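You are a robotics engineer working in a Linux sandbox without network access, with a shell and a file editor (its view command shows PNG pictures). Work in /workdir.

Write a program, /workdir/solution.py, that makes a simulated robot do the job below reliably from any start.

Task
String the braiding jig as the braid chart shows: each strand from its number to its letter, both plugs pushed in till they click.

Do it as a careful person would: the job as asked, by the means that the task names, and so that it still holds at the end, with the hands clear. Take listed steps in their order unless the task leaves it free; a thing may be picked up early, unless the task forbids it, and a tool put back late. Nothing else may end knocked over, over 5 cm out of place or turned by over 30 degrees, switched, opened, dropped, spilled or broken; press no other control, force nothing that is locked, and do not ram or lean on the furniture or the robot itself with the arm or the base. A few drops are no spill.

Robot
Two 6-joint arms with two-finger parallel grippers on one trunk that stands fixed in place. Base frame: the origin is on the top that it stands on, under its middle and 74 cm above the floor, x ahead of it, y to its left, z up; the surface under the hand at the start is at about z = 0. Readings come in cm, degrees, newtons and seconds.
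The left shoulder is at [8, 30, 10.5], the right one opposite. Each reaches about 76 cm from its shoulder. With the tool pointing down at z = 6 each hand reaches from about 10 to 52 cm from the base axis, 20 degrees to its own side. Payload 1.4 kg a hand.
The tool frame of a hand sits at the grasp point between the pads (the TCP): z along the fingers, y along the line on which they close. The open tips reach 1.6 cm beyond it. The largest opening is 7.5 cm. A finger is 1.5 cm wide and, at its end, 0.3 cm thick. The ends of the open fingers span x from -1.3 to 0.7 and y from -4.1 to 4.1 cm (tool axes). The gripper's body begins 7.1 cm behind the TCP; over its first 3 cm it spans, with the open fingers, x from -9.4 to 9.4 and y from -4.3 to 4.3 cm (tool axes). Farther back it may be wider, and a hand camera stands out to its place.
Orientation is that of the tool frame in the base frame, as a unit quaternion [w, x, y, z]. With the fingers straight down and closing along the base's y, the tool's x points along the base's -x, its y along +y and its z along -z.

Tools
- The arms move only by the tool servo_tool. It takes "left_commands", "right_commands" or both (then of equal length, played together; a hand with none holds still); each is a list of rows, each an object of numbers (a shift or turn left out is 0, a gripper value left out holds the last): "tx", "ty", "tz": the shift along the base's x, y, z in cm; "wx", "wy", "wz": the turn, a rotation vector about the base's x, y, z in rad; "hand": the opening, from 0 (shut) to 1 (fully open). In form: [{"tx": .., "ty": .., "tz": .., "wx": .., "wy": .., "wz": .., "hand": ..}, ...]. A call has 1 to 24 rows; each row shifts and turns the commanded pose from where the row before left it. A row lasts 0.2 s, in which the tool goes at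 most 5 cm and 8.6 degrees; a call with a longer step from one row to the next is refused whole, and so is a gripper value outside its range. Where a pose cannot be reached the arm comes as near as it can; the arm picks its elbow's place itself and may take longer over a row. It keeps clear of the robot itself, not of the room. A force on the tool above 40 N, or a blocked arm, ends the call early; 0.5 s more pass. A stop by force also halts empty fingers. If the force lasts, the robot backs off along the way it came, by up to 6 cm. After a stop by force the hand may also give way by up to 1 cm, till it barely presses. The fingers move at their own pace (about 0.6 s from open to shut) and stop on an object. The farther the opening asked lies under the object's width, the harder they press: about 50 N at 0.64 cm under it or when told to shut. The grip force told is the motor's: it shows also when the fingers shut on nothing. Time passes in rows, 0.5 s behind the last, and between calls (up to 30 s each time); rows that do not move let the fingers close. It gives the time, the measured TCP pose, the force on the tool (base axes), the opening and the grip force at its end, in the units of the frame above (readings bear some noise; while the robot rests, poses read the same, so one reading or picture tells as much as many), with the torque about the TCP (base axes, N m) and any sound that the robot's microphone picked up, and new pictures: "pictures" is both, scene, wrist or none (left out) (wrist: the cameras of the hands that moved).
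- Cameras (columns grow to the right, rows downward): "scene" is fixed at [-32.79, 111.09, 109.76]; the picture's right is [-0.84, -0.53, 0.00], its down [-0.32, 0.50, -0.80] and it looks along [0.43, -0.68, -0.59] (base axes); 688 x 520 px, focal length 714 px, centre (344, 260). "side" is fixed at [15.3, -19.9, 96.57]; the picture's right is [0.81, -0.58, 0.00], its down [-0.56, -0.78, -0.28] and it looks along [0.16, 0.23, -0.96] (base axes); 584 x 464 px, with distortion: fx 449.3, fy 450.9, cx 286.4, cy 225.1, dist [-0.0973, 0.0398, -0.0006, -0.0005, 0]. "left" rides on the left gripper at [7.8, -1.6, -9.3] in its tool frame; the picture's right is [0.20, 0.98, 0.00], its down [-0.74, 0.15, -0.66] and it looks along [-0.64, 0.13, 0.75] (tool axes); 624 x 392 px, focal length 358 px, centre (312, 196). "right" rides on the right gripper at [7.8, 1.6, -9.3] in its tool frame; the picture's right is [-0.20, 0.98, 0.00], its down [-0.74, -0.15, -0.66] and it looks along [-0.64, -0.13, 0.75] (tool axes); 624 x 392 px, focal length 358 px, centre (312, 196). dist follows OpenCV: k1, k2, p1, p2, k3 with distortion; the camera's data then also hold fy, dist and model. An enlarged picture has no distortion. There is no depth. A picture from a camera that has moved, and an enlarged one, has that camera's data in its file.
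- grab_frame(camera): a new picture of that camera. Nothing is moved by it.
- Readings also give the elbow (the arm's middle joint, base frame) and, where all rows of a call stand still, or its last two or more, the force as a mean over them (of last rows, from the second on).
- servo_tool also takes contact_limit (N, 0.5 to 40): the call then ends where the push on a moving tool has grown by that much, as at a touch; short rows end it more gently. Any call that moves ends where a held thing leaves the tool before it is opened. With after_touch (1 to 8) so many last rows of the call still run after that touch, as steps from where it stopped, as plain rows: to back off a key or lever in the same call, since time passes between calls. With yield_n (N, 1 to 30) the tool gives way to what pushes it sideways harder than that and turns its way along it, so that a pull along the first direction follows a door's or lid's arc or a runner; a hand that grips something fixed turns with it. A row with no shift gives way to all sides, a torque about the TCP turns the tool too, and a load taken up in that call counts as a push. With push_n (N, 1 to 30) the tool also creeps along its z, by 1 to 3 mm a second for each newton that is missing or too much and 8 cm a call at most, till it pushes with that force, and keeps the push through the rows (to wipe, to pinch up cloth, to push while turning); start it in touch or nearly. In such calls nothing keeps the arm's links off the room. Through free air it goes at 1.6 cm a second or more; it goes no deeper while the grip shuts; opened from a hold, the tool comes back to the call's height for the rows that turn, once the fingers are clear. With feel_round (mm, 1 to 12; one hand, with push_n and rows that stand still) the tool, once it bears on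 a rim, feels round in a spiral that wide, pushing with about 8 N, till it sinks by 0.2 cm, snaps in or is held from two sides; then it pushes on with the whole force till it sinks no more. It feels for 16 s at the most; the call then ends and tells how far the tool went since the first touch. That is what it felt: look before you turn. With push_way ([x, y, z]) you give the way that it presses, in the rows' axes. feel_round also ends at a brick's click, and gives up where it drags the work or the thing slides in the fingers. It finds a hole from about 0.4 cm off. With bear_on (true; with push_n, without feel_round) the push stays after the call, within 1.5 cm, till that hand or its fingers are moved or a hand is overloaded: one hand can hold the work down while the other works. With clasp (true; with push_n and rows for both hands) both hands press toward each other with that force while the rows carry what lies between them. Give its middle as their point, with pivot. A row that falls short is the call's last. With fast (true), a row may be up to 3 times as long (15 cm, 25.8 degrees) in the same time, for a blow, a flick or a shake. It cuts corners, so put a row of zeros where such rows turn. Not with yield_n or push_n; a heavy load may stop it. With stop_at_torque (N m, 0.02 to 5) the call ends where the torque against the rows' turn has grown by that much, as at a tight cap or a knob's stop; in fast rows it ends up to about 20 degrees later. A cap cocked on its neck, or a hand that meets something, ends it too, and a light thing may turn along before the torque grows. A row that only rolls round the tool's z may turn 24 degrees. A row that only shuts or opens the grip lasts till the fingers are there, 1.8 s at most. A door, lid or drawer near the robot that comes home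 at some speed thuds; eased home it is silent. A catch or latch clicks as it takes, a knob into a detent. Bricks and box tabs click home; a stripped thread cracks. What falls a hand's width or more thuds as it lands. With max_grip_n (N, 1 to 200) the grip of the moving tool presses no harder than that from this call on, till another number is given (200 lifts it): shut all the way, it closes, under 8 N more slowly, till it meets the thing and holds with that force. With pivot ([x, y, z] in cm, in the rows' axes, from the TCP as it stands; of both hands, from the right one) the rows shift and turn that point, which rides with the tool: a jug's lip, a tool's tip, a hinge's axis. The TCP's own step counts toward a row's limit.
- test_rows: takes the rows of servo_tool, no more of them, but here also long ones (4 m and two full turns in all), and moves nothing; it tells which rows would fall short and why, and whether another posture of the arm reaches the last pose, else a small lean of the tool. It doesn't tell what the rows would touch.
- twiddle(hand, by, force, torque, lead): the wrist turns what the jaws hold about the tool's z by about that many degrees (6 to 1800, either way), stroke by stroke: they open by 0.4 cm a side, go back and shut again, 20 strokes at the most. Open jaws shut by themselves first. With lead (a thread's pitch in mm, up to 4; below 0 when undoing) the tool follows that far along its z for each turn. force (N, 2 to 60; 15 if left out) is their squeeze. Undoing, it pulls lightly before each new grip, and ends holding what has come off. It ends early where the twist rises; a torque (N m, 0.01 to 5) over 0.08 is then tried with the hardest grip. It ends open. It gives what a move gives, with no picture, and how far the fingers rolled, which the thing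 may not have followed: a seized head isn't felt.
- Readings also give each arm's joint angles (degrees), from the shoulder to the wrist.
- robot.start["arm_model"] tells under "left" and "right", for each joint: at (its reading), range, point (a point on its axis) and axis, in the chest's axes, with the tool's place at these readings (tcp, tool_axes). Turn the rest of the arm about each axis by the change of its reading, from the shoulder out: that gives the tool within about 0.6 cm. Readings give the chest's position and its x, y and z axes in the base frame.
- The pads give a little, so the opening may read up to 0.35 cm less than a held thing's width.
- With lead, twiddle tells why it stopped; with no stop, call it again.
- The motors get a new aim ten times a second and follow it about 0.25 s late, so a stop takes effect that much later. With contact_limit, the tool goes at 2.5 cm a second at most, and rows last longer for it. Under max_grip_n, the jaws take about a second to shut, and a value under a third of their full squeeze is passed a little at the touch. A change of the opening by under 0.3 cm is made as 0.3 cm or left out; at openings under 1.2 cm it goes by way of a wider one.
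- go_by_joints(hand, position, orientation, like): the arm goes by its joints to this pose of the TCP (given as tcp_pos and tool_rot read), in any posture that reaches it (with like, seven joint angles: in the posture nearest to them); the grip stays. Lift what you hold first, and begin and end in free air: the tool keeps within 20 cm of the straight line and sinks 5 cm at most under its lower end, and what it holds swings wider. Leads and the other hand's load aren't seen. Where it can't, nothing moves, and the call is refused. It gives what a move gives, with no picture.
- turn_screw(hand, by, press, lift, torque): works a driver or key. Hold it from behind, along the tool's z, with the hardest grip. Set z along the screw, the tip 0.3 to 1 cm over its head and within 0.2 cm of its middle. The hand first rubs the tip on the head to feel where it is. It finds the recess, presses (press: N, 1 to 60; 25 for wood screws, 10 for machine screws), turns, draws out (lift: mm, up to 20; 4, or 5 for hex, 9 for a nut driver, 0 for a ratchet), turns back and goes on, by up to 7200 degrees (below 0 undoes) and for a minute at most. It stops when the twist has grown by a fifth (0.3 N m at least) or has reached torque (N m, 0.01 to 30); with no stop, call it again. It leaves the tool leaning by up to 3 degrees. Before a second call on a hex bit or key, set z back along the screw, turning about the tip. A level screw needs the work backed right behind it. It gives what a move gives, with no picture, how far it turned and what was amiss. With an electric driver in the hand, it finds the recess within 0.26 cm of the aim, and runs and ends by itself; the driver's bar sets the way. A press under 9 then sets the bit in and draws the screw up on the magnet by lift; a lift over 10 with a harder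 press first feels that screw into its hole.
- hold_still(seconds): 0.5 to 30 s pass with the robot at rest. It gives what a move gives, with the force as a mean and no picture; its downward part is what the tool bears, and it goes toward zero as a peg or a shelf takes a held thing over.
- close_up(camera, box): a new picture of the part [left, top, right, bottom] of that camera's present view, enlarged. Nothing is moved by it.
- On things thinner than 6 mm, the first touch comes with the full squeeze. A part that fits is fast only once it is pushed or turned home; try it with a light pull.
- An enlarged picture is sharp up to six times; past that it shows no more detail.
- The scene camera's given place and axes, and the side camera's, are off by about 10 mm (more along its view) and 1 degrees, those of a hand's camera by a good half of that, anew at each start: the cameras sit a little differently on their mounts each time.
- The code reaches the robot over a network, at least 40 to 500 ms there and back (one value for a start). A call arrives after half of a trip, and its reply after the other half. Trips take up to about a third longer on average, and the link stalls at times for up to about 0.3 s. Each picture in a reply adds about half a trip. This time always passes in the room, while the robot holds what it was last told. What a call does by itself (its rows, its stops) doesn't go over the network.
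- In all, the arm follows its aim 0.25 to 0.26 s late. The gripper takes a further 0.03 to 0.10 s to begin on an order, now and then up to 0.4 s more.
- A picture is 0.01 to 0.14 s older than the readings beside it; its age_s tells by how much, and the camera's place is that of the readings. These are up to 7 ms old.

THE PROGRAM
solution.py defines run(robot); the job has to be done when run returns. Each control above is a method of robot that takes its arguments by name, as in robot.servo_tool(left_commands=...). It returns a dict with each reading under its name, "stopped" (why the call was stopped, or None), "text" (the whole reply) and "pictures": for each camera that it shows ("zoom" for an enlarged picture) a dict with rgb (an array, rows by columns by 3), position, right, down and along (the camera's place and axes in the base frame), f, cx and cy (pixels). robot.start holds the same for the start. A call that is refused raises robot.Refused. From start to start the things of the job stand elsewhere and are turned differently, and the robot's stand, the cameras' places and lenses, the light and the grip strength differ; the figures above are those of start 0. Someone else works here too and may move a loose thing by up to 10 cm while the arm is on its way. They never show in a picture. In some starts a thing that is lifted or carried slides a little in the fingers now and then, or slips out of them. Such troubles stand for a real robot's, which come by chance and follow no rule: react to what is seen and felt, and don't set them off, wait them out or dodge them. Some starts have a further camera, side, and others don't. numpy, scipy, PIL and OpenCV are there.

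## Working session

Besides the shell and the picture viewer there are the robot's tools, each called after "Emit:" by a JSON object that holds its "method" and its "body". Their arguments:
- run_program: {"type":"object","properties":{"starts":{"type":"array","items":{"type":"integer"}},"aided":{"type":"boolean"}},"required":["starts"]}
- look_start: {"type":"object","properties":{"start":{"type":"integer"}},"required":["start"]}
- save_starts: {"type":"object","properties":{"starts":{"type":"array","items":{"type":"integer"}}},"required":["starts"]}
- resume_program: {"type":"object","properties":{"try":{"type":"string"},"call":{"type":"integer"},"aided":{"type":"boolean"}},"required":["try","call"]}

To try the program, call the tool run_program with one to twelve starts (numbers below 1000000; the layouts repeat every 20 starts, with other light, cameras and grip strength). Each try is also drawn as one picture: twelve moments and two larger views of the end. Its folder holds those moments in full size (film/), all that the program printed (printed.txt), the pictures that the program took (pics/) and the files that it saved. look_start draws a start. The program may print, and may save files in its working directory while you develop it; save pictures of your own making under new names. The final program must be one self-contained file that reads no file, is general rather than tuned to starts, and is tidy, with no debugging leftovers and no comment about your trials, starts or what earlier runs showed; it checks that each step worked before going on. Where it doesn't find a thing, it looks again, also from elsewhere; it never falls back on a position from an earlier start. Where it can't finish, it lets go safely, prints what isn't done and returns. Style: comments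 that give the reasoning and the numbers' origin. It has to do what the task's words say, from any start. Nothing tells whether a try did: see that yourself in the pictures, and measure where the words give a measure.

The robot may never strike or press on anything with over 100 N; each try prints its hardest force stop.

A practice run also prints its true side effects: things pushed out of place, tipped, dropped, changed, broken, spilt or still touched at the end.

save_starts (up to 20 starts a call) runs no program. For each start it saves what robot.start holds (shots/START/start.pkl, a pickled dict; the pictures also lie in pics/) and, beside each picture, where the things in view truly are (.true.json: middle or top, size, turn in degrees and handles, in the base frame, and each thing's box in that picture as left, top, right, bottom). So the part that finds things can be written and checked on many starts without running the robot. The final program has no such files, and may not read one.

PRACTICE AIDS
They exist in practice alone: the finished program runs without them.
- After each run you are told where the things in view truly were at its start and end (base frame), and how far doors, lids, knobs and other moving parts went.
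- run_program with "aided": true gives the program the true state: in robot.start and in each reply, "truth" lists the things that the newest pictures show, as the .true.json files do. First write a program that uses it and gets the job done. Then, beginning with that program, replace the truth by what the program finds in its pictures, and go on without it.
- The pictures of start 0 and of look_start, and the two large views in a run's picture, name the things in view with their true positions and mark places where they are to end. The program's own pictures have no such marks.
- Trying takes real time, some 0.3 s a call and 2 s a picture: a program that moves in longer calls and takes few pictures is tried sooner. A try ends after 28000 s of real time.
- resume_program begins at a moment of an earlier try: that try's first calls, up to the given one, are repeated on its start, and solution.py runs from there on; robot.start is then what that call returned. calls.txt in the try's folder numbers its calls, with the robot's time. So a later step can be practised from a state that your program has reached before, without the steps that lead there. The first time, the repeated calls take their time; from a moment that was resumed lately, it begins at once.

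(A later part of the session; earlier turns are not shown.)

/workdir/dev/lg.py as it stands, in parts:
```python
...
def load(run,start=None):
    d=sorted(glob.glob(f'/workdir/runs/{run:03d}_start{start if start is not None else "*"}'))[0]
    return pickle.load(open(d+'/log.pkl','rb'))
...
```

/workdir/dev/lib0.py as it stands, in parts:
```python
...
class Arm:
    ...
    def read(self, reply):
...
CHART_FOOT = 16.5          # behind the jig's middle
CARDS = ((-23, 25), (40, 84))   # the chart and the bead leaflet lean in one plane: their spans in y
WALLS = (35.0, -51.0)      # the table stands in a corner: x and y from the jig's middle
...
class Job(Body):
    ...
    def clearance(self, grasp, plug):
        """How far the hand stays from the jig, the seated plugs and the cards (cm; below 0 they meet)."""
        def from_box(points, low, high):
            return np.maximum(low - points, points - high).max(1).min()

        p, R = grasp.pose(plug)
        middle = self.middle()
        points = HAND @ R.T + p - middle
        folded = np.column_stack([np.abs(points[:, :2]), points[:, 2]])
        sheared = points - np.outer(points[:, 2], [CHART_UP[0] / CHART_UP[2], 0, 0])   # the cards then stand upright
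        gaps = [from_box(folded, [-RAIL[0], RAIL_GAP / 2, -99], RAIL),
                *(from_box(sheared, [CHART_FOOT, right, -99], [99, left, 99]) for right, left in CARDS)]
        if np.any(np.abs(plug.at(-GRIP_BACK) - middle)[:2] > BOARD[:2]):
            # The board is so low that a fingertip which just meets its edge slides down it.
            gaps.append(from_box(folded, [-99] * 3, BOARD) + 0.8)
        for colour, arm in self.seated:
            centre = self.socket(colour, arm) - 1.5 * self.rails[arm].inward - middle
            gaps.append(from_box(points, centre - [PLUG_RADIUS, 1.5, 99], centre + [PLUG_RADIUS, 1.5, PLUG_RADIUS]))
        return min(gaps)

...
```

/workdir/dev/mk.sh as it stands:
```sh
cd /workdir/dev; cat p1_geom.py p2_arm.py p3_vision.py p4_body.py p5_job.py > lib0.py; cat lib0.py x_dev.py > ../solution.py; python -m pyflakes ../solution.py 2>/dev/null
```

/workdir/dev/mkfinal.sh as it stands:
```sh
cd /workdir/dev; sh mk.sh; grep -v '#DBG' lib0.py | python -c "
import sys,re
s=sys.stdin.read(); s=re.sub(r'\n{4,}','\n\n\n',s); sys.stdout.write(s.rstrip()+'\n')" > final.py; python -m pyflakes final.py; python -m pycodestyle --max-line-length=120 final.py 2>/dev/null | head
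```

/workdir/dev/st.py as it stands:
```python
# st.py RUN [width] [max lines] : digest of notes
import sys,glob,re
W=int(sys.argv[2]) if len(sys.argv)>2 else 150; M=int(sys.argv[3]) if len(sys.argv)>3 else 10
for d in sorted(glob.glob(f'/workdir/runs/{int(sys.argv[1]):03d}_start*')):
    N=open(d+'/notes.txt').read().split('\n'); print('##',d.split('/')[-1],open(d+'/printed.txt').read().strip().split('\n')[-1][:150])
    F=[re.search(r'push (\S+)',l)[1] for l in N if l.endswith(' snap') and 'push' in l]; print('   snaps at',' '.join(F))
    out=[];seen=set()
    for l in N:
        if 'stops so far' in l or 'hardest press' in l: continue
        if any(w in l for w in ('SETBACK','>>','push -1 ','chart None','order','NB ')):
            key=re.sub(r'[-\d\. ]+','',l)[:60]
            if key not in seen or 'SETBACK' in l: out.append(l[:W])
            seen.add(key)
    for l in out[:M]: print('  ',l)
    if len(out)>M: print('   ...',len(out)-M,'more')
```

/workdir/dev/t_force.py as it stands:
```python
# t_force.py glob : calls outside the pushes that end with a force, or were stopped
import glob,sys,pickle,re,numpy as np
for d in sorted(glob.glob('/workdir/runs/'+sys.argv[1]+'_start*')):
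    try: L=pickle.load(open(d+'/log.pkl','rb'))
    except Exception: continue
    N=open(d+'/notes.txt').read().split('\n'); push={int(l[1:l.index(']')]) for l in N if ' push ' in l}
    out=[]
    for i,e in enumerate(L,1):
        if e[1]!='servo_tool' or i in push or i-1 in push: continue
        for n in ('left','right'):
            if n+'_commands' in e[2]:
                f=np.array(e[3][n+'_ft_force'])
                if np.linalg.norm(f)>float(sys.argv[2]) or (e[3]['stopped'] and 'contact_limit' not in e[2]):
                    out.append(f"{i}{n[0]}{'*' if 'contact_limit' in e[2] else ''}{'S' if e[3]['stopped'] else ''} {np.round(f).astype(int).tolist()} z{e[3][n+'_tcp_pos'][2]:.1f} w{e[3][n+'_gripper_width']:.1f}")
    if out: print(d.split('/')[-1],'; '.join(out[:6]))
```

```bash
cd /workdir/dev; awk '{i=substr($1,2)+0; if(i>=77&&i<=82)print}' ../runs/039_start4216/notes.txt | sed 's/  */ /g' | cut -c1-130; python - <<'E'
import pickle
L=pickle.load(open('/workdir/runs/039_start4216/log.pkl','rb'))
print(len(L[79][2]['right_commands'])); print('\n'.join(L[79][3]['text'].split('\n')[9:]))
L=pickle.load(open('/workdir/runs/026_start66/log.pkl','rb'))
print('\n'.join(L[285][3]['text'].split('\n')[9:]))
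E
grep -E '==|NB|SETBACK|>>' ../runs/039_start4216/notes.txt | sed 's/  */ /g' | cut -c1-120 | sed -n 5,22p
```

```text
[77] test every row is in reach
[78] test every row is in reach
[78] == yellow 8 right True 0 0 0 [-24.64 -18.38 0.71] 170 3.6 
[79] r to [ 21. -22.43 12.5 ] err [-0.02 0.03 0.04] [-0.03 -0.51 -0.13]
[80] r to [ 13.05 -22.45 9.66] err [ 0.83 -0.04 0.38] [-0.09 -0.03 -0.01]
[80] SETBACK Setback("the right hand did not get there: stopped in row 11 (right hand): the arm was blocked (arm near the robot's 
[81] r to [ 21. -22.49 12.5 ] err [ 0.13 -0.14 0.04] [-0.22 0.13 0. ]
[82] test left hand would fall short: row 14, 15 (row 14: the arm would meet the other arm; short by 2.8 cm and 0.0 degr
11
right_tcp_pos: [13.88, -22.49, 10.04]
right_tool_rot: [-0.02, 0.089, 0.996, 0.001]
right_ft_force: [0.2, -0.6, -0.6]
right_torque: [-0.03, -0.01, -0.02]
right_gripper_width: 7.46
right_grip_force: 0.1
right_joint angles: [27.3, -28.2, 0.0, 131.7, 78.4, 88.7, 37.4]
right_elbow: [-3.3, -34.81, 33.8]
right joints allow a turn about the tool's z of: [10.0, -140.0]
chest position: [-0.01, -0.0, 10.51]
chest axes: [[1.0, 0.0, 0.0], [0.0, 1.0, 0.0], [0.0, 0.0, 1.0]]
stops so far: 1
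stopped in row 11 (right hand): the arm was blocked (arm near the robot's body); the commanded pose is now the measured one
right_tcp_pos: [10.85, -16.26, 9.68]
right_tool_rot: [-0.021, 0.125, 0.992, 0.003]
right_ft_force: [-0.1, 0.4, -0.9]
right_torque: [0.01, -0.01, -0.02]
right_gripper_width: 7.51
right_grip_force: 0.1
right_joint angles: [51.9, -25.2, 0.0, 131.0, 75.2, 87.8, 66.3]
right_elbow: [0.31, -37.31, 34.39]
right joints allow a turn about the tool's z of: [40.0, -210.0]
the right forearm leant on something, up to 22 N
chest position: [-0.0, 0.0, 10.5]
chest axes: [[1.0, 0.0, 0.0], [0.0, 1.0, 0.0], [0.0, 0.0, 1.0]]
stops so far: 1
stopped in row 7 (right hand): the arm was blocked (forearm on something outside); the commanded pose is now the measured one
[78] == yellow 8 right True 0 0 0 [-24.64 -18.38 0.71] 170 3.6 
[80] SETBACK Setback("the right hand did not get there: stopped in row 11 (right hand): the arm was blocked (arm near th
[86] == yellow 64 right True -12 0 0 [-24.64 -18.38 0.71] 170 2.2 
[91] == yellow 41 left True 0 -18 0 [-25.45 -18.02 0.48] 170 5.4 
[98] == yellow 7 left True 0 -10 0 [-24.34 -16.64 0.66] 172 3.5 
[131] == yellow 16 right True 0 0 0 [-14.41 -11.65 0.55] -127 1.2 
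[133] NB gone yellow
[139] == yellow 69 right True 0 -10 0 [-14.52 -11.58 0.55] -127 1.9 
[141] NB gone yellow
[147] == yellow 123 right True -12 0 0 [-14.52 -11.69 0.53] -127 1.2 
[149] NB gone yellow
[157] == yellow 130 left False 0 10 0 [-14.5 -11.56 0.56] -127 2.9 
[163] == yellow 76 left False 15 0 4 [-12.94 -10.51 0.65] -124 0.8 
[173] NB lay yellow [-17.84 -6.24 0.65] -124
[181] == yellow 13 right True 0 0 0 [-20.07 -9.56 0.65] -124 4.4 
[186] == yellow 12 right True 0 0 0 [-20.47 -10.99 0.32] -148 3.2 
[212] == orange 13 left True 0 10 0 [-27.76 19.04 0.79] -174 6.0 
[218] == orange 13 left True 0 10 0 [-26.95 20.24 0.58] -179 7.2 
```

```bash
cd /workdir/dev; python - <<'E'
s=open('p5_job.py').read()
def rep(a,b):
    global s
    assert s.count(a)==1,(s.count(a),a)
    s=s.replace(a,b)
rep('''How far the hand stays from the jig, the seated plugs and the cards (cm; below 0 they meet).''','''How far the hand stays from the jig, the seated plugs, the cards and the walls (cm; below 0 they meet).''')
rep('''                *(from_box(sheared, [CHART_FOOT, right, -99], [99, left, 99]) for right, left in CARDS)]
''','''                *(from_box(sheared, [CHART_FOOT, right, -99], [99, left, 99]) for right, left in CARDS),
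                min(WALLS[0] - points[:, 0].max(), points[:, 1].min() - WALLS[1]) - 1]   # known only to a cm
''')
open('p5_job.py','w').write(s)
E
sh mk.sh; awk 'length>120' lib0.py | grep -v '#DBG'; cat x_fault.py
```

```text
# dev only: fault injection
_carry, _approach, _grip, _run2 = Job.carry, Job.approach, Job.grip, run
F = {}
def carry(self, arm, path, **o):
    F['n'] += 1
    _carry(self, arm, path, **o)
    if F['n'] in F['drops'] and self.holding:
        note('NB DROP', self.holding.colour, len(self.plugged_by(self.holding.colour)), arm.name, arm.p - self.middle())
        self.servo({arm: [row(hand=0.4)]}); self.servo({arm: [row()] * 3}); r = self.servo({arm: [row(hand=0.0)]}, look=True)
        note('NB after', arm.width)
        raise Setback('dropped')
def approach(self, colour):
    F['a'] += 1
    if F['a'] in F['moves'] and self.seen[colour]:
        d = 10 * heading(F['rng'].uniform(0, 360)); note('NB MOVE', colour, d)
        self.seen[colour] = [Sighting(s.plug.moved(np.eye(3), d), s.distance, [h._replace(plug=h.plug.moved(np.eye(3), d)) for h in s.holds]) for s in self.seen[colour]]
    return _approach(self, colour)
Job.carry, Job.approach = carry, approach
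def run(robot):
    rng = np.random.default_rng(int(abs(sum(robot.start['left_tcp_pos']) + 7 * robot.start['right_tcp_pos'][2]) * 1000) + SEED)
    F.update(n=0, a=0, rng=rng, drops=set(rng.integers(1, 70, 3).tolist()), moves=set(rng.integers(1, 9, 2).tolist()))
    _run2(robot)
SEED = 0
```

```bash
cd /workdir/dev; cat lib0.py x_dev.py x_fault.py > ../solution.py; python -m pyflakes ../solution.py
```

```text
python3.13: No module named pyflakes
```

Emit:
{"method": "run_program", "body": {"starts": [4503,4512,4515,4509,4518,4505]}}

```text
start 4503: the program ran to its end; ended at 801 s after 462 calls; force stops 0; side effects: none; picture: runs/040_start4503/film.png
truly, at the start (base frame, cm): orange strand middle [30.7, 28.1, 1.2]; orange cord plug middle [18.7, 31.5, 0.7], turned -110.0 degrees; orange cord plug middle [43.2, 26.2, 0.7], turned -94.0 degrees; green strand middle [30.0, -20.1, 0.4]; green cord plug middle [17.5, -18.4, 0.7], turned -95.0 degrees; green cord plug middle [42.6, -20.7, 0.7], turned -95.0 degrees; blue strand middle [39.2, 25.6, 0.4]; blue cord plug middle [27.1, 29.1, 0.6], turned -108.0 degrees; blue cord plug middle [51.0, 21.0, 0.6], turned -110.0 degrees; yellow strand middle [42.4, -18.2, 0.4]; yellow cord plug middle [30.4, -14.4, 0.7], turned -105.0 degrees; yellow cord plug middle [54.7, -20.9, 0.7], turned -105.0 degrees; round bead middle [37.5, 48.5, 0.9], turned -73.0 degrees; hex bead middle [30.5, 48.5, 0.8], turned -5.0 degrees; brass stopper middle [37.5, 55.5, 0.8], turned 90.0 degrees; hex bead middle [44.5, 55.5, 0.8], turned -39.0 degrees
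truly, at the end (base frame, cm): orange strand middle [41.0, 4.7, 2.5]; orange cord plug middle [43.5, 15.3, 3.2], turned 49.0 degrees; orange cord plug middle [35.5, -4.4, 3.2], turned -152.0 degrees; green strand middle [43.6, 6.0, 2.7]; green cord plug middle [43.5, -4.3, 3.3], turned 0.0 degrees; green cord plug middle [39.5, 15.4, 3.4], turned 0.0 degrees; blue strand middle [35.4, 4.9, 2.3]; blue cord plug middle [35.5, 15.4, 3.3], turned -179.0 degrees; blue cord plug middle [31.5, -4.4, 3.2], turned 178.0 degrees; yellow strand middle [37.1, 6.2, 2.8]; yellow cord plug middle [39.6, -4.4, 3.3], turned -2.0 degrees; yellow cord plug middle [31.5, 15.4, 3.3], turned 0.0 degrees; hex bead middle [30.5, 48.5, 0.8], turned -5.0 degrees; round bead middle [37.5, 48.5, 0.9], turned -73.0 degrees; round bead middle [30.5, 55.5, 0.9], turned 29.0 degrees; brass stopper middle [37.5, 55.5, 0.8], turned 90.0 degrees
All eight plugs have clicked into the sockets that the chart shows.
seated 8 {'orange': 6, 'blue': 5, 'yellow': 2, 'green': 2}

start 4512: the program ran to its end; ended at 1148 s after 773 calls; force stops 0; side effects: none; picture: runs/040_start4512/film.png
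truly, at the start (base frame, cm): orange strand middle [28.2, 18.1, 0.4]; orange cord plug middle [15.7, 19.7, 0.7], turned -102.0 degrees; orange cord plug middle [40.8, 16.4, 0.7], turned -93.0 degrees; green strand middle [25.8, -27.1, 0.4]; green cord plug middle [14.2, -22.3, 0.7], turned -109.0 degrees; green cord plug middle [37.9, -30.7, 0.7], turned -109.0 degrees; blue strand middle [18.0, 15.8, 0.4]; blue cord plug middle [5.5, 14.8, 0.6], turned -87.0 degrees; blue cord plug middle [30.6, 15.2, 0.6], turned -92.0 degrees; yellow strand middle [19.6, -16.9, 0.4]; yellow cord plug middle [7.0, -16.2, 0.7], turned -91.0 degrees; yellow cord plug middle [32.2, -16.5, 0.7], turned -91.0 degrees; hex bead middle [34.5, 50.5, 0.8], turned -39.0 degrees; brass stopper middle [27.5, 50.5, 0.8], turned 90.0 degrees; round bead middle [20.5, 50.5, 0.9], turned 29.0 degrees; braid chart middle [53.9, 0.5, 13.3], turned -90.0 degrees
truly, at the end (base frame, cm): orange strand middle [30.8, -0.2, 2.5]; orange cord plug middle [33.6, 10.3, 3.3], turned -179.0 degrees; orange cord plug middle [25.5, -9.4, 3.3], turned -180.0 degrees; green strand middle [33.6, 1.0, 2.5]; green cord plug middle [33.5, -9.3, 3.3], turned 0.0 degrees; green cord plug middle [29.5, 10.3, 3.2], turned 1.0 degrees; blue strand middle [21.7, 1.0, 3.3]; blue cord plug middle [21.5, -9.3, 3.2], turned 0.0 degrees; blue cord plug middle [25.5, 10.2, 3.2], turned 1.0 degrees; yellow strand middle [27.0, 1.2, 2.6]; yellow cord plug middle [29.5, -9.4, 3.3], turned 0.0 degrees; yellow cord plug middle [21.6, 10.4, 3.3], turned 2.0 degrees; hex bead middle [20.5, 43.5, 0.8], turned -5.0 degrees; brass stopper middle [27.5, 50.5, 0.8], turned 90.0 degrees; hex bead middle [34.5, 50.5, 0.8], turned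 -39.0 degrees; round bead middle [20.5, 50.5, 0.9], turned 29.0 degrees
All eight plugs have clicked into the sockets that the chart shows.
seated 8 {'blue': 4, 'yellow': 4, 'orange': 4, 'green': 3}

start 4515: the program ran to its end; ended at 854 s after 485 calls; force stops 0; side effects: none; picture: runs/040_start4515/film.png
truly, at the start (base frame, cm): orange strand middle [23.8, 21.0, 0.6]; orange cord plug middle [12.4, 15.5, 0.7], turned 118.0 degrees; orange cord plug middle [34.4, 27.7, 0.7], turned 120.0 degrees; green strand middle [29.4, -22.3, 0.4]; green cord plug middle [17.2, -19.5, 0.7], turned -100.0 degrees; green cord plug middle [41.9, -24.0, 0.7], turned -100.0 degrees; blue strand middle [31.0, 25.9, 0.4]; blue cord plug middle [18.9, 29.4, 0.7], turned -108.0 degrees; blue cord plug middle [42.7, 21.4, 0.7], turned -109.0 degrees; yellow strand middle [33.2, -13.6, 0.4]; yellow cord plug middle [21.1, -9.9, 0.7], turned -104.0 degrees; yellow cord plug middle [45.5, -16.1, 0.7], turned -104.0 degrees; round bead middle [32.5, 48.5, 0.9], turned -73.0 degrees; hex bead middle [25.5, 48.5, 0.8], turned -5.0 degrees; hex bead middle [39.5, 55.5, 0.8], turned -39.0 degrees; brass stopper middle [32.5, 55.5, 0.8], turned 90.0 degrees
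truly, at the end (base frame, cm): orange strand middle [33.3, 6.3, 3.0]; orange cord plug middle [38.5, 15.3, 3.2], turned 6.0 degrees; orange cord plug middle [30.5, -4.4, 3.2], turned -4.0 degrees; green strand middle [38.5, 6.0, 2.5]; green cord plug middle [38.5, -4.4, 3.3], turned 0.0 degrees; green cord plug middle [34.5, 15.4, 3.3], turned 0.0 degrees; blue strand middle [29.1, 5.1, 2.5]; blue cord plug middle [30.5, 15.4, 3.2], turned -5.0 degrees; blue cord plug middle [26.5, -4.4, 3.3], turned 1.0 degrees; yellow strand middle [32.0, 6.3, 3.1]; yellow cord plug middle [34.5, -4.4, 3.3], turned 0.0 degrees; yellow cord plug middle [26.5, 15.4, 3.3], turned 0.0 degrees; round bead middle [32.5, 48.5, 0.9], turned -73.0 degrees; hex bead middle [25.5, 48.5, 0.8], turned -5.0 degrees; brass stopper middle [32.5, 55.5, 0.8], turned 90.0 degrees; round bead middle [25.5, 55.5, 0.9], turned 29.0 degrees
All eight plugs have clicked into the sockets that the chart shows.
seated 8 {'orange': 3, 'blue': 5, 'yellow': 3, 'green': 2}

start 4509: the program ran to its end; ended at 714 s after 435 calls; force stops 0; side effects: none; picture: runs/040_start4509/film.png
truly, at the start (base frame, cm): orange strand middle [28.2, 15.0, 0.4]; orange cord plug middle [15.8, 13.1, 0.7], turned -84.0 degrees; orange cord plug middle [40.8, 15.7, 0.7], turned -84.0 degrees; green strand middle [42.3, -30.6, 0.4]; green cord plug middle [29.7, -31.0, 0.7], turned -86.0 degrees; green cord plug middle [54.8, -29.1, 0.7], turned -86.0 degrees; blue strand middle [29.2, 22.8, 0.4]; blue cord plug middle [17.9, 17.4, 0.7], turned -67.0 degrees; blue cord plug middle [41.0, 27.2, 0.7], turned -67.0 degrees; yellow strand middle [29.9, -25.8, 0.4]; yellow cord plug middle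 [17.3, -24.9, 0.7], turned -92.0 degrees; yellow cord plug middle [42.5, -25.5, 0.7], turned -92.0 degrees; round bead middle [37.5, 38.5, 0.9], turned -73.0 degrees; hex bead middle [30.5, 38.5, 0.8], turned -5.0 degrees; brass stopper middle [37.5, 45.5, 0.8], turned 90.0 degrees; hex bead middle [44.5, 45.5, 0.8], turned -39.0 degrees
truly, at the end (base frame, cm): orange strand middle [40.8, -5.2, 2.4]; orange cord plug middle [43.5, 5.3, 3.2], turned 179.0 degrees; orange cord plug middle [35.5, -14.4, 3.3], turned 179.0 degrees; green strand middle [43.3, -4.1, 2.5]; green cord plug middle [43.6, -14.4, 3.2], turned -3.0 degrees; green cord plug middle [39.5, 5.4, 3.3], turned -1.0 degrees; blue strand middle [35.7, -5.0, 2.3]; blue cord plug middle [35.5, 5.3, 3.3], turned -179.0 degrees; blue cord plug middle [31.5, -14.4, 3.3], turned 180.0 degrees; yellow strand middle [36.9, -3.8, 2.4]; yellow cord plug middle [39.5, -14.4, 3.3], turned 0.0 degrees; yellow cord plug middle [31.5, 5.3, 3.2], turned 0.0 degrees; hex bead middle [30.5, 38.5, 0.8], turned -5.0 degrees; round bead middle [37.5, 38.5, 0.9], turned -73.0 degrees; round bead middle [30.5, 45.5, 0.9], turned 29.0 degrees; brass stopper middle [37.5, 45.5, 0.8], turned 90.0 degrees
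All eight plugs have clicked into the sockets that the chart shows.
seated 8 {'blue': 4, 'yellow': 2, 'orange': 5, 'green': 3}

start 4518: the program ran to its end; ended at 827 s after 452 calls; force stops 0; side effects: none; picture: runs/040_start4518/film.png
truly, at the start (base frame, cm): orange strand middle [21.6, 18.4, 0.4]; orange cord plug middle [9.1, 16.6, 0.7], turned -84.0 degrees; orange cord plug middle [34.2, 19.1, 0.7], turned -84.0 degrees; green strand middle [26.8, -27.7, 0.4]; green cord plug middle [14.4, -30.0, 0.7], turned -77.0 degrees; green cord plug middle [38.9, -24.3, 0.7], turned -77.0 degrees; blue strand middle [28.6, 29.8, 0.4]; blue cord plug middle [17.8, 23.2, 0.7], turned -61.0 degrees; blue cord plug middle [39.8, 35.3, 0.7], turned -61.0 degrees; yellow strand middle [32.8, -17.2, 0.4]; yellow cord plug middle [20.3, -18.6, 0.7], turned -81.0 degrees; yellow cord plug middle [45.1, -14.6, 0.7], turned -81.0 degrees; round bead middle [32.5, 43.5, 0.9], turned -73.0 degrees; hex bead middle [25.5, 43.5, 0.8], turned -5.0 degrees; hex bead middle [39.5, 50.5, 0.8], turned -39.0 degrees; braid chart middle [59.2, 0.0, 13.3], turned -91.0 degrees
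truly, at the end (base frame, cm): orange strand middle [34.7, 0.4, 2.7]; orange cord plug middle [30.5, -9.4, 3.3], turned 180.0 degrees; orange cord plug middle [38.5, 10.4, 3.3], turned -175.0 degrees; green strand middle [38.6, 1.0, 2.9]; green cord plug middle [38.5, -9.4, 3.3], turned 0.0 degrees; green cord plug middle [34.5, 10.4, 3.3], turned 0.0 degrees; blue strand middle [30.6, 0.0, 2.3]; blue cord plug middle [30.6, 10.4, 3.2], turned -178.0 degrees; blue cord plug middle [26.5, -9.4, 3.3], turned 179.0 degrees; yellow strand middle [32.0, 1.1, 2.4]; yellow cord plug middle [34.5, -9.4, 3.3], turned 0.0 degrees; yellow cord plug middle [26.5, 10.4, 3.3], turned 1.0 degrees; round bead middle [32.5, 43.5, 0.9], turned -73.0 degrees; hex bead middle [25.5, 43.5, 0.8], turned -5.0 degrees; bead leaflet middle [58.9, 61.5, 13.3], turned -90.0 degrees; braid chart middle [59.2, 0.0, 13.3], turned -91.0 degrees
All eight plugs have clicked into the sockets that the chart shows.
seated 8 {'blue': 2, 'yellow': 2, 'orange': 5, 'green': 3}

start 4505: the program ran to its end; ended at 647 s after 333 calls; force stops 0; side effects: none; picture: runs/040_start4505/film.png
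truly, at the start (base frame, cm): orange strand middle [28.4, 22.8, 0.4]; orange cord plug middle [16.1, 19.9, 0.7], turned -79.0 degrees; orange cord plug middle [40.8, 24.5, 0.7], turned -79.0 degrees; green strand middle [24.8, -17.6, 0.4]; green cord plug middle [14.2, -10.8, 0.6], turned -120.0 degrees; green cord plug middle [36.0, -23.4, 0.6], turned -120.0 degrees; blue strand middle [39.1, 34.2, 0.4]; blue cord plug middle [26.6, 35.7, 0.7], turned -99.0 degrees; blue cord plug middle [51.4, 31.7, 0.7], turned -99.0 degrees; yellow strand middle [36.8, -17.0, 0.4]; yellow cord plug middle [25.5, -22.6, 0.7], turned -61.0 degrees; yellow cord plug middle [47.6, -10.5, 0.6], turned -61.0 degrees; round bead middle [37.5, 48.5, 0.9], turned -73.0 degrees; hex bead middle [30.5, 48.5, 0.8], turned -5.0 degrees; brass stopper middle [37.5, 55.5, 0.8], turned 90.0 degrees; hex bead middle [44.5, 55.5, 0.8], turned -39.0 degrees
truly, at the end (base frame, cm): orange strand middle [40.8, 4.8, 2.5]; orange cord plug middle [43.5, 15.4, 3.3], turned -179.0 degrees; orange cord plug middle [35.5, -4.4, 3.3], turned 179.0 degrees; green strand middle [43.6, 5.9, 2.6]; green cord plug middle [43.5, -4.4, 3.3], turned 0.0 degrees; green cord plug middle [39.5, 15.4, 3.2], turned 2.0 degrees; blue strand middle [35.5, 5.0, 2.3]; blue cord plug middle [35.5, 15.3, 3.3], turned -180.0 degrees; yellow strand middle [36.6, 6.1, 2.4]; yellow cord plug middle [39.5, -4.4, 3.3], turned 1.0 degrees; yellow cord plug middle [31.5, 15.3, 3.2], turned 1.0 degrees; hex bead middle [30.5, 48.5, 0.8], turned -5.0 degrees; round bead middle [37.5, 48.5, 0.9], turned -73.0 degrees; round bead middle [30.5, 55.5, 0.9], turned 29.0 degrees; brass stopper middle [37.5, 55.5, 0.8], turned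 90.0 degrees; hex bead middle [44.5, 55.5, 0.8], turned -39.0 degrees
All eight plugs have clicked into the sockets that the chart shows.
seated 8 {'blue': 2, 'yellow': 3, 'orange': 3, 'green': 2}
```

```bash
cd /workdir/dev; python st.py 40 130 30 | grep -v 'order\|snaps' | grep -v "SETBACK Setback('dropped')" | cut -c1-130; python t_wall.py 040 3; python t_force.py 040 9; grep 'inspect' ../runs/040_start4512/notes.txt ../runs/040_start4505/notes.txt | cut -c1-120
```

```text
## 040_start4503 seated 8 {'orange': 6, 'blue': 5, 'yellow': 2, 'green': 2}
   [13] NB MOVE orange [3.46 9.38 0.  ]
   [17] NB gone orange
   [78] NB DROP orange 1 right [-2.17 -7.41  4.52]
   [81] NB after 0.0
   [109]    >> ['right hand out of reach, approached as far as the arm can: row 2 (row 2: joint 4 at its end (1 is at the shoulder
   [109] SETBACK Setback('the right hand did not get there: out of reach')
   [112] NB lay orange [-14.59  -3.36   0.65] -146
   [165] NB DROP blue 0 left [-2.03  7.49  4.84]
   [187] SETBACK Setback('the blue plug sits badly in the fingers')
   [209] SETBACK Setback('the blue plug sits badly in the fingers')
   [391] SETBACK Setback('the right hand did not get there: out of reach')
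## 040_start4505 seated 8 {'blue': 2, 'yellow': 3, 'orange': 3, 'green': 2}
   [13] NB MOVE blue [-8.12 -5.84  0.  ]
   [28] NB gone blue
   [145] NB DROP yellow 1 left [-6.6   6.99  3.4 ]
   [148] NB after 0.3
   [234] NB DROP orange 1 right [-2.42 -7.58  4.69]
## 040_start4509 seated 8 {'blue': 4, 'yellow': 2, 'orange': 5, 'green': 3}
   [13] NB MOVE blue [-6.83  7.3   0.  ]
   [29] NB gone blue
   [50] NB lay blue [13.41 33.24  0.65] -3
   [112] NB DROP blue 1 right [-15.45  -3.25   8.71]
   [115] NB after 0.0
   [260] NB DROP orange 1 right [-2.27 -5.86  6.53]
   [283] SETBACK Setback('the fingers did not close on the orange strand alone')
   [306] NB lay orange [-10.12  -3.75   0.65] -139
   [331] NB DROP green 0 right [ 1.92 -9.45  8.61]
## 040_start4512 seated 8 {'blue': 4, 'yellow': 4, 'orange': 4, 'green': 3}
   [61]   push -1 [-0.1   0.81  0.06] [-3.26  0.41 -0.03] [-0.44, -1.84, -0.43] None
   [108] NB gone blue
   [147] NB lay blue [-14.89   2.15   0.65] 127
   [207] NB MOVE blue [-4.69  8.83  0.  ]
   [402] NB lay yellow [ 18.71 -35.66   0.65] -9
   [465] NB DROP yellow 1 left [-7.    7.8   4.75]
   [468] NB after 0.0
   [562] NB DROP orange 1 right [ -1.71 -10.3    8.76]
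   [598] NB lay orange [-14.69  -3.27   0.65] -143
   [695] NB lay green [ 22.92 -29.48   0.65] 0
## 040_start4515 seated 8 {'orange': 3, 'blue': 5, 'yellow': 3, 'green': 2}
   [37] NB DROP orange 0 left [5.47 6.36 7.02]
   [40] NB after 0.0
   [77]   push -1 [-0.22 -1.69 -0.05] [0.72 0.41 0.09] [-1.2, 1.1, -0.5] None
   [168] NB lay blue [-4.44 24.7   0.65] -180
   [171] NB DROP blue 0 left [ 9.49 24.66 19.87]
   [172]    >> ['heard: thud']
   [229] NB gone blue
   [343] NB DROP yellow 1 left [-6.53  8.01  4.38]
## 040_start4518 seated 8 {'blue': 2, 'yellow': 2, 'orange': 5, 'green': 3}
   [200] NB lay orange [17.8  31.64  0.65] 3
   [204] NB DROP orange 0 left [16.37 31.88  8.63]
   [207] NB after 0.0
   [258]    >> ['heard: thud, thud']
   [341] NB lay green [ 17.95 -30.7    0.65] 0
   [418] NB gone orange
   [433]    >> ['right hand out of reach, approached as far as the arm can: row 4 (row 4: joint 6 at its end (1 is at the shoulder
## elbow-side
   2.3 040_start4512 right 12 1.0 [ 21.5 -15.8  24.3]
   3.0 040_start4515 right 387 1.0 [ 15.4 -18.4   9.1]
   3.3 040_start4503 right 327 1.0 [ 21.6 -18.1  29.3]
## wrist-side
   5.7 040_start4503 right 176 1.0 [ 30.6 -33.4  14.2]
   5.7 040_start4505 right 26 1.0 [ 30.9 -33.1  13.8]
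   5.9 040_start4503 right 15 1.0 [ 30.9 -32.9  13.7]
   5.9 040_start4503 right 195 1.0 [ 30.8 -33.   14. ]
## hand-side
   3.6 040_start4515 right 8 0.67 [ 28.7 -32.1  13.7]
   3.6 040_start4515 right 182 0.67 [ 28.7 -32.1  13.6]
   3.6 040_start4503 right 8 0.67 [ 28.6 -32.1  13.7]
   3.7 040_start4505 right 8 0.67 [ 28.7 -32.1  13.7]
## front
   3.2 040_start4512 right 406 0.5 [ 45.1 -36.2   6.2]
   3.2 040_start4512 right 409 0.5 [ 44.8 -35.9   3.3]
   3.3 040_start4518 right 345 1.0 [ 50.3 -30.1   3.8]
   3.4 040_start4512 right 700 1.0 [ 49.3 -30.    1.3]
040_start4512 470l [1, 4, -8] z9.6 w0.0
../runs/040_start4512/notes.txt:[771] inspect green 0.89 [-0.35  0.19  0.88] 0.96
../runs/040_start4512/notes.txt:[771] inspect blue 0.98 [-0.06 -0.25  0.25] 0.97
../runs/040_start4512/notes.txt:[771] inspect orange 0.97 [-0.4   0.04  0.69] 1.0
../runs/040_start4512/notes.txt:[771] inspect yellow 0.97 [ 0.05 -0.03  0.63] 0.96
../runs/040_start4512/notes.txt:[773] inspect green 0.91 [-0.35  0.1   0.49] 0.93
../runs/040_start4512/notes.txt:[773] inspect blue 0.81 [ 0.18  1.87 -3.01] 0.8
../runs/040_start4512/notes.txt:[773] inspect orange 0.91 [-0.25 -0.01  0.97] 0.98
../runs/040_start4512/notes.txt:[773] inspect yellow 0.94 [-0.66 -0.21  1.32] 0.94
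../runs/040_start4505/notes.txt:[331] inspect orange 0.95 [-0.77  0.13  1.12] 0.99
../runs/040_start4505/notes.txt:[331] inspect green 0.84 [-0.63  0.44  1.4 ] 0.94
../runs/040_start4505/notes.txt:[331] inspect yellow 0.98 [ 0.11 -1.01 -1.56] 0.94
../runs/040_start4505/notes.txt:[331] inspect blue 0.94 [-0.2  -0.01  0.77] 0.95
../runs/040_start4505/notes.txt:[333] inspect orange 0.91 [-0.11 -0.11  0.74] 0.99
../runs/040_start4505/notes.txt:[333] inspect green 0.91 [-0.46 -0.08  0.69] 0.95
../runs/040_start4505/notes.txt:[333] inspect yellow 0.96 [-0.27  0.04  0.67] 0.89
../runs/040_start4505/notes.txt:[333] inspect blue 0.93 [0.01 0.01 0.63] 0.88
```

View /workdir/runs/040_start4512/film.png

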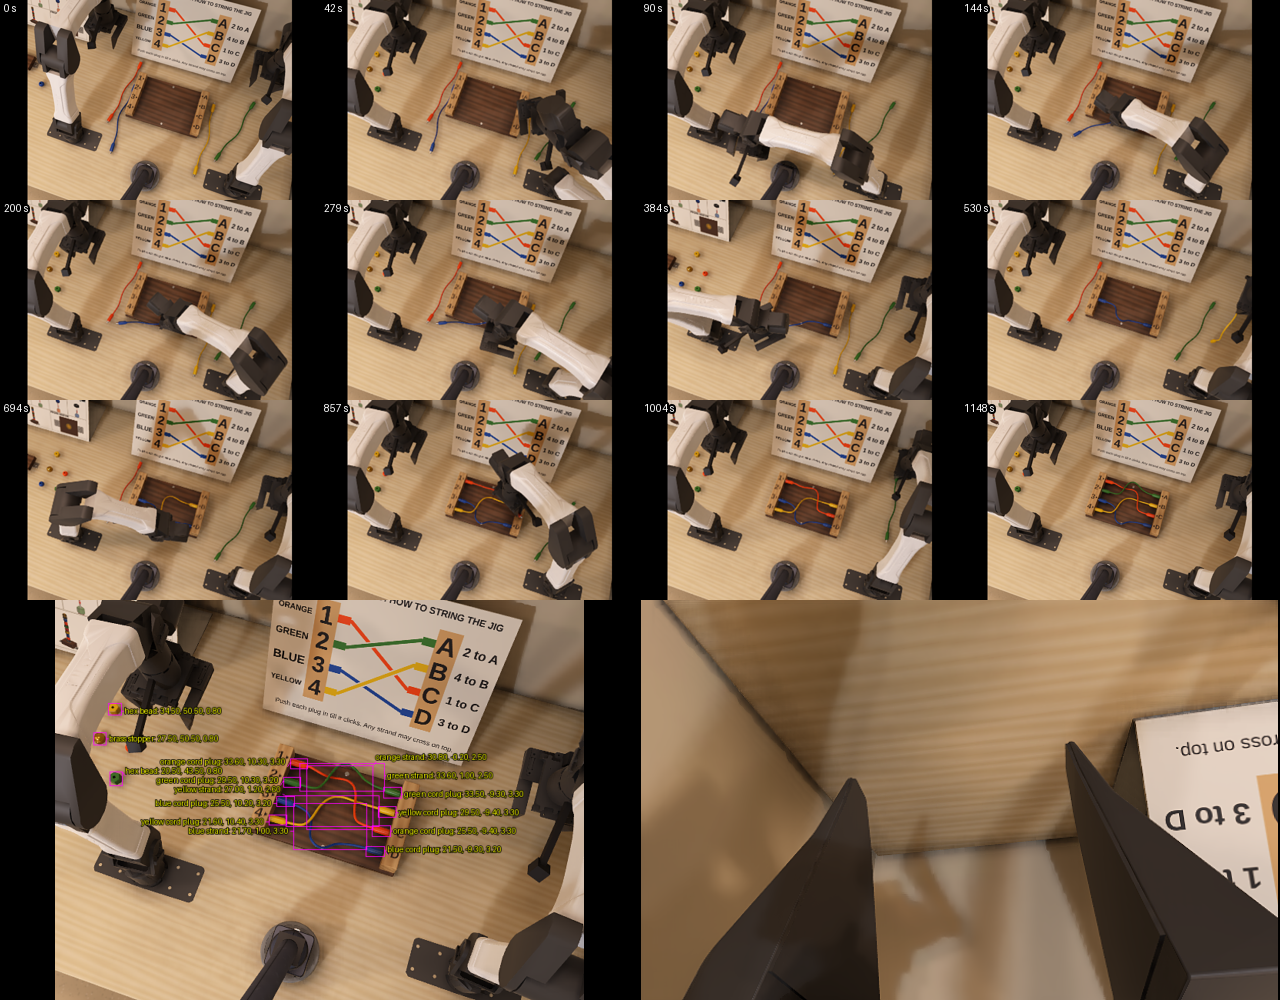

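```bash
cd /workdir/dev; grep -nE 'push|==|DROP|held' ../runs/040_start4512/notes.txt | sed 's/  */ /g' | awk -F'[][]' '$2>=200 && $2<=330' | cut -c1-150 | head -30; grep -c . ../runs/040_start4512/notes.txt; grep -h 'heard\|snap' ../runs/040_start4512/notes.txt | cut -c1-100
```

```text
260:[223] == blue 14 left True 0 0 0 [-17.74 11.82 0.32] 135 2.3 
267:[228] == blue 14 left True 0 0 0 [-17.28 11.88 0.32] 133 2.2 
274:[235] held 0.98 [1.64 0.04 0.91] [1. 0.02 0.08] 1.65 0.77
281:[241] held 0.99 [ 1.62 -0. 0.96] [1. 0.01 0.07] 1.63 0.84
286:[244] push 6 [-0.05 0.93 0.09] [-0.25 -0.33 -0.53] [0.0, -7.85, 1.24] None
287:[245] push 12 [-0.09 1.21 0.06] [ 0.07 -0.16 -0.48] [-0.68, -12.02, -0.42] None
288:[246] push 16 [-0.14 1.75 0.04] [1.11 0.36 0.15] [0.17, -15.52, -0.32] snap
300:[259] == yellow 38 left True 0 -18 0 [-24.11 -15.83 0.62] 173 3.5 
331:[288] == yellow 129 right False 15 0 0 [ 5.8 -18.22 0.56] -2 0.9 
367:[322] == yellow 154 right True -12 0 8.5 [-13.52 -17.48 0.65] 166 1.1 
871
[93]   push 16 [ 0.55 -1.9   0.5 ] [-1.49 -0.63 -0.01] [1.94, 15.83, -0.44] snap
[246]   push 16 [-0.14  1.75  0.04] [1.11 0.36 0.15] [0.17, -15.52, -0.32] snap
[438]   push 16 [ 0.17 -1.62  0.4 ] [-1.49  0.25 -0.46] [0.36, 13.77, -3.05] snap
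[498]   push 16 [-0.22  1.98  0.13] [ 1.75  0.38 -0.02] [-2.08, -16.18, 0.81] snap
[531]   push 19 [-0.27  1.73  0.05] [1.12 0.19 0.15] [0.88, -19.04, 0.72] snap
[629]   push 19 [ 0.29 -1.45  0.54] [-1.25  0.13 -0.44] [-0.09, 15.7, -2.28] snap
[735]   push 16 [ 0.1  -1.68  0.47] [-0.78  0.17 -0.74] [-0.72, 14.69, -2.31] snap
[766]   push 16 [-0.29  1.7   0.07] [ 1.06  0.45 -0.08] [1.22, -16.27, 0.67] snap
```

```bash
cd /workdir/dev; sh mkfinal.sh 2>&1 | grep -v 'No module'; cp final.py ../solution.py; python -m py_compile ../solution.py && echo ok; rm -rf ../__pycache__; diff final_v031.py final.py; awk 'length>120' final.py; grep -n 'note(\|DEBUG\|open(\|pickle\|truth' final.py; wc -l final.py; md5sum final.py ../solution.py
```

```text
ok
672c672
< PARKED = (27, 30, 14, 0, 10, 0)   # out of the other hand's way, with the hand's long side along the wall
---
> PARKED = (31, 33, 14, 0, 10, 0)   # out of the other hand's way, with the hand's long side along the wall
735a736,737
>                 if "would meet" in reply["text"]:
>                     self.edge_away(arm)
737a740,752
>     def allows(self, rows):
>         """The robot's own word (it knows its body best) on whether it would play these rows ({arm: list})."""
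>         text = self.robot.test_rows(**{arm.name + "_commands": r for arm, r in rows.items()})["text"]
>         return "short" not in text
> 
>     def edge_away(self, arm):
>         """Close to the trunk or the other arm only some ways are allowed: take one that leads 3 cm up."""
>         for x, y in itertools.product((0, -1, 1), (arm.side, 0, -arm.side)):
>             rows = {arm: [row((x, y, 1))] * 3}
>             if self.allows(rows):
>                 self.servo(rows, contact_limit=15)
>                 return
> 
766c781,782
<         """To a pose over the table; to one close to the robot's body from the front."""
---
>         """To a pose over the table; to one close to the robot's body from the front, and slowly."""
>         close = p[0] < CLEAR_X - 2
770,772c786,788
<             if p[0] < CLEAR_X - 2:
<                 self.swing(arm, *self.over(arm, p, R), step=options.get("step", 3.0))
<         self.swing(arm, p, R, **options)
---
>             if close:
>                 self.swing(arm, *self.over(arm, p, R))
>         self.swing(arm, p, R, step=1.0 if close else 3.0, **options)
775c791
<         """The robot's own word (it knows its body best) on whether a hand can go there once the other is parked."""
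---
>         """Whether a hand can go through these poses once the other is parked, and also with that 5 cm nearer."""
781,785c797,801
<         other = self.other(arm)
<         first, then = rows_to(other, [other.mirrored(*PARKED)]), rows_to(arm, poses)
<         text = self.robot.test_rows(**{other.name + "_commands": first + [row()] * len(then),
<                                        arm.name + "_commands": [row()] * len(first) + then})["text"]
<         return "short" not in text
---
>         other, then = self.other(arm), rows_to(arm, poses)
>         p, R = other.mirrored(*PARKED)
>         parkings = (rows_to(other, [(place, R)]) for place in (p - [4, 3 * other.side, 0], p))
>         return all(self.allows({other: first + [row()] * len(then), arm: [row()] * len(first) + then})
>                    for first in parkings)
874a891,892
>         self.given_up = []     # the same for grips dropped on a closer look; kept only till a strand is moved
>         self.laid = []         # (colour, place): where plugs were to be laid down
883a902,906
>     def clear_of_walls(self, arm, q):
>         joints = arm.forward(q)[2] - self.middle()   # the links are up to 6.5 cm thick round their joints
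>         joints[2] += 4 * unit(joints[2] - joints[3])   # and the forearm's housing juts out behind the elbow
>         return joints[:, 0].max() < WALLS[0] - 8 and joints[:, 1].min() > WALLS[1] + 8
> 
932c955,959
<             places = read_chart(self.look_from(arm, (-6, 15, 24, view, pitch, 0), middle), middle + CHART_CENTRE)
---
>             pose = (-6, 15, 24, view, pitch, 0)
>             p, R = arm.mirrored(*pose)
>             if not self.clear_of_walls(arm, arm.solve(p + middle, R)[0]):
>                 continue
>             places = read_chart(self.look_from(arm, pose, middle), middle + CHART_CENTRE)
1010c1037
<         """How far the hand stays from the jig, the seated plugs and the cards (cm; below 0 they meet)."""
---
>         """How far the hand stays from the jig, the seated plugs, the cards and the walls (cm; below 0 they meet)."""
1020c1047,1048
<                 *(from_box(sheared, [CHART_FOOT, right, -99], [99, left, 99]) for right, left in CARDS)]
---
>                 *(from_box(sheared, [CHART_FOOT, right, -99], [99, left, 99]) for right, left in CARDS),
>                 min(WALLS[0] - points[:, 0].max(), points[:, 1].min() - WALLS[1]) - 1]   # known only to a cm
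1036c1064,1065
<         before = [tried for what, where, tried in self.tried if what == colour and np.linalg.norm(where - place) < 3]
---
>         before = [tried for what, where, tried in self.tried + self.given_up
>                   if what == colour and np.linalg.norm(where - place) < 3]
1047,1051c1076,1077
<         for q, margin in (arm.solve(*pose) for pose in poses):
<             joints = arm.forward(q)[2] - self.middle()   # the links are up to 6.5 cm thick round their joints
<             joints[2] += 4 * unit(joints[2] - joints[3])   # and the forearm's housing juts out behind the elbow
<             if margin < 3 or joints[:, 0].max() > WALLS[0] - 8 or joints[:, 1].min() < WALLS[1] + 8:
<                 return False
---
>         if any(margin < 3 or not self.clear_of_walls(arm, q) for q, margin in (arm.solve(*pose) for pose in poses)):
>             return False
1078a1105,1107
>         def times_used(plug):   # if the strand has to be laid down again, that was no good place
>             return sum(what == colour and np.linalg.norm(where - plug.at(grasp.slack)) < 3 for what, where in self.laid)
> 
1080c1109,1110
<         return next((plug for plug in places if self.clearance(grasp, plug) > 1 and self.feasible(grasp, plug)), None)
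---
>         return next((plug for plug in sorted(places, key=times_used)
>                      if self.clearance(grasp, plug) > 1 and self.feasible(grasp, plug)), None)
1122a1153
>             self.tried.append(before)   # it stays on record if the hand does not get there
1123a1155
>             self.tried.pop()
1130c1162
<                 self.tried.append(before)
---
>                 self.given_up.append(before)
1135c1167
<                 self.tried.append(before)
---
>                 self.given_up.append(before)
1191c1223
<         self.holding = Load(colour, grasp, plug)
---
>         self.holding, self.given_up = Load(colour, grasp, plug), []
1257a1290
>         self.laid.append((colour, plug.at(grasp.slack)))
1475 final.py
b0b53cf98823f0437d5f50b92664c0d2  final.py
b0b53cf98823f0437d5f50b92664c0d2  ../solution.py
```

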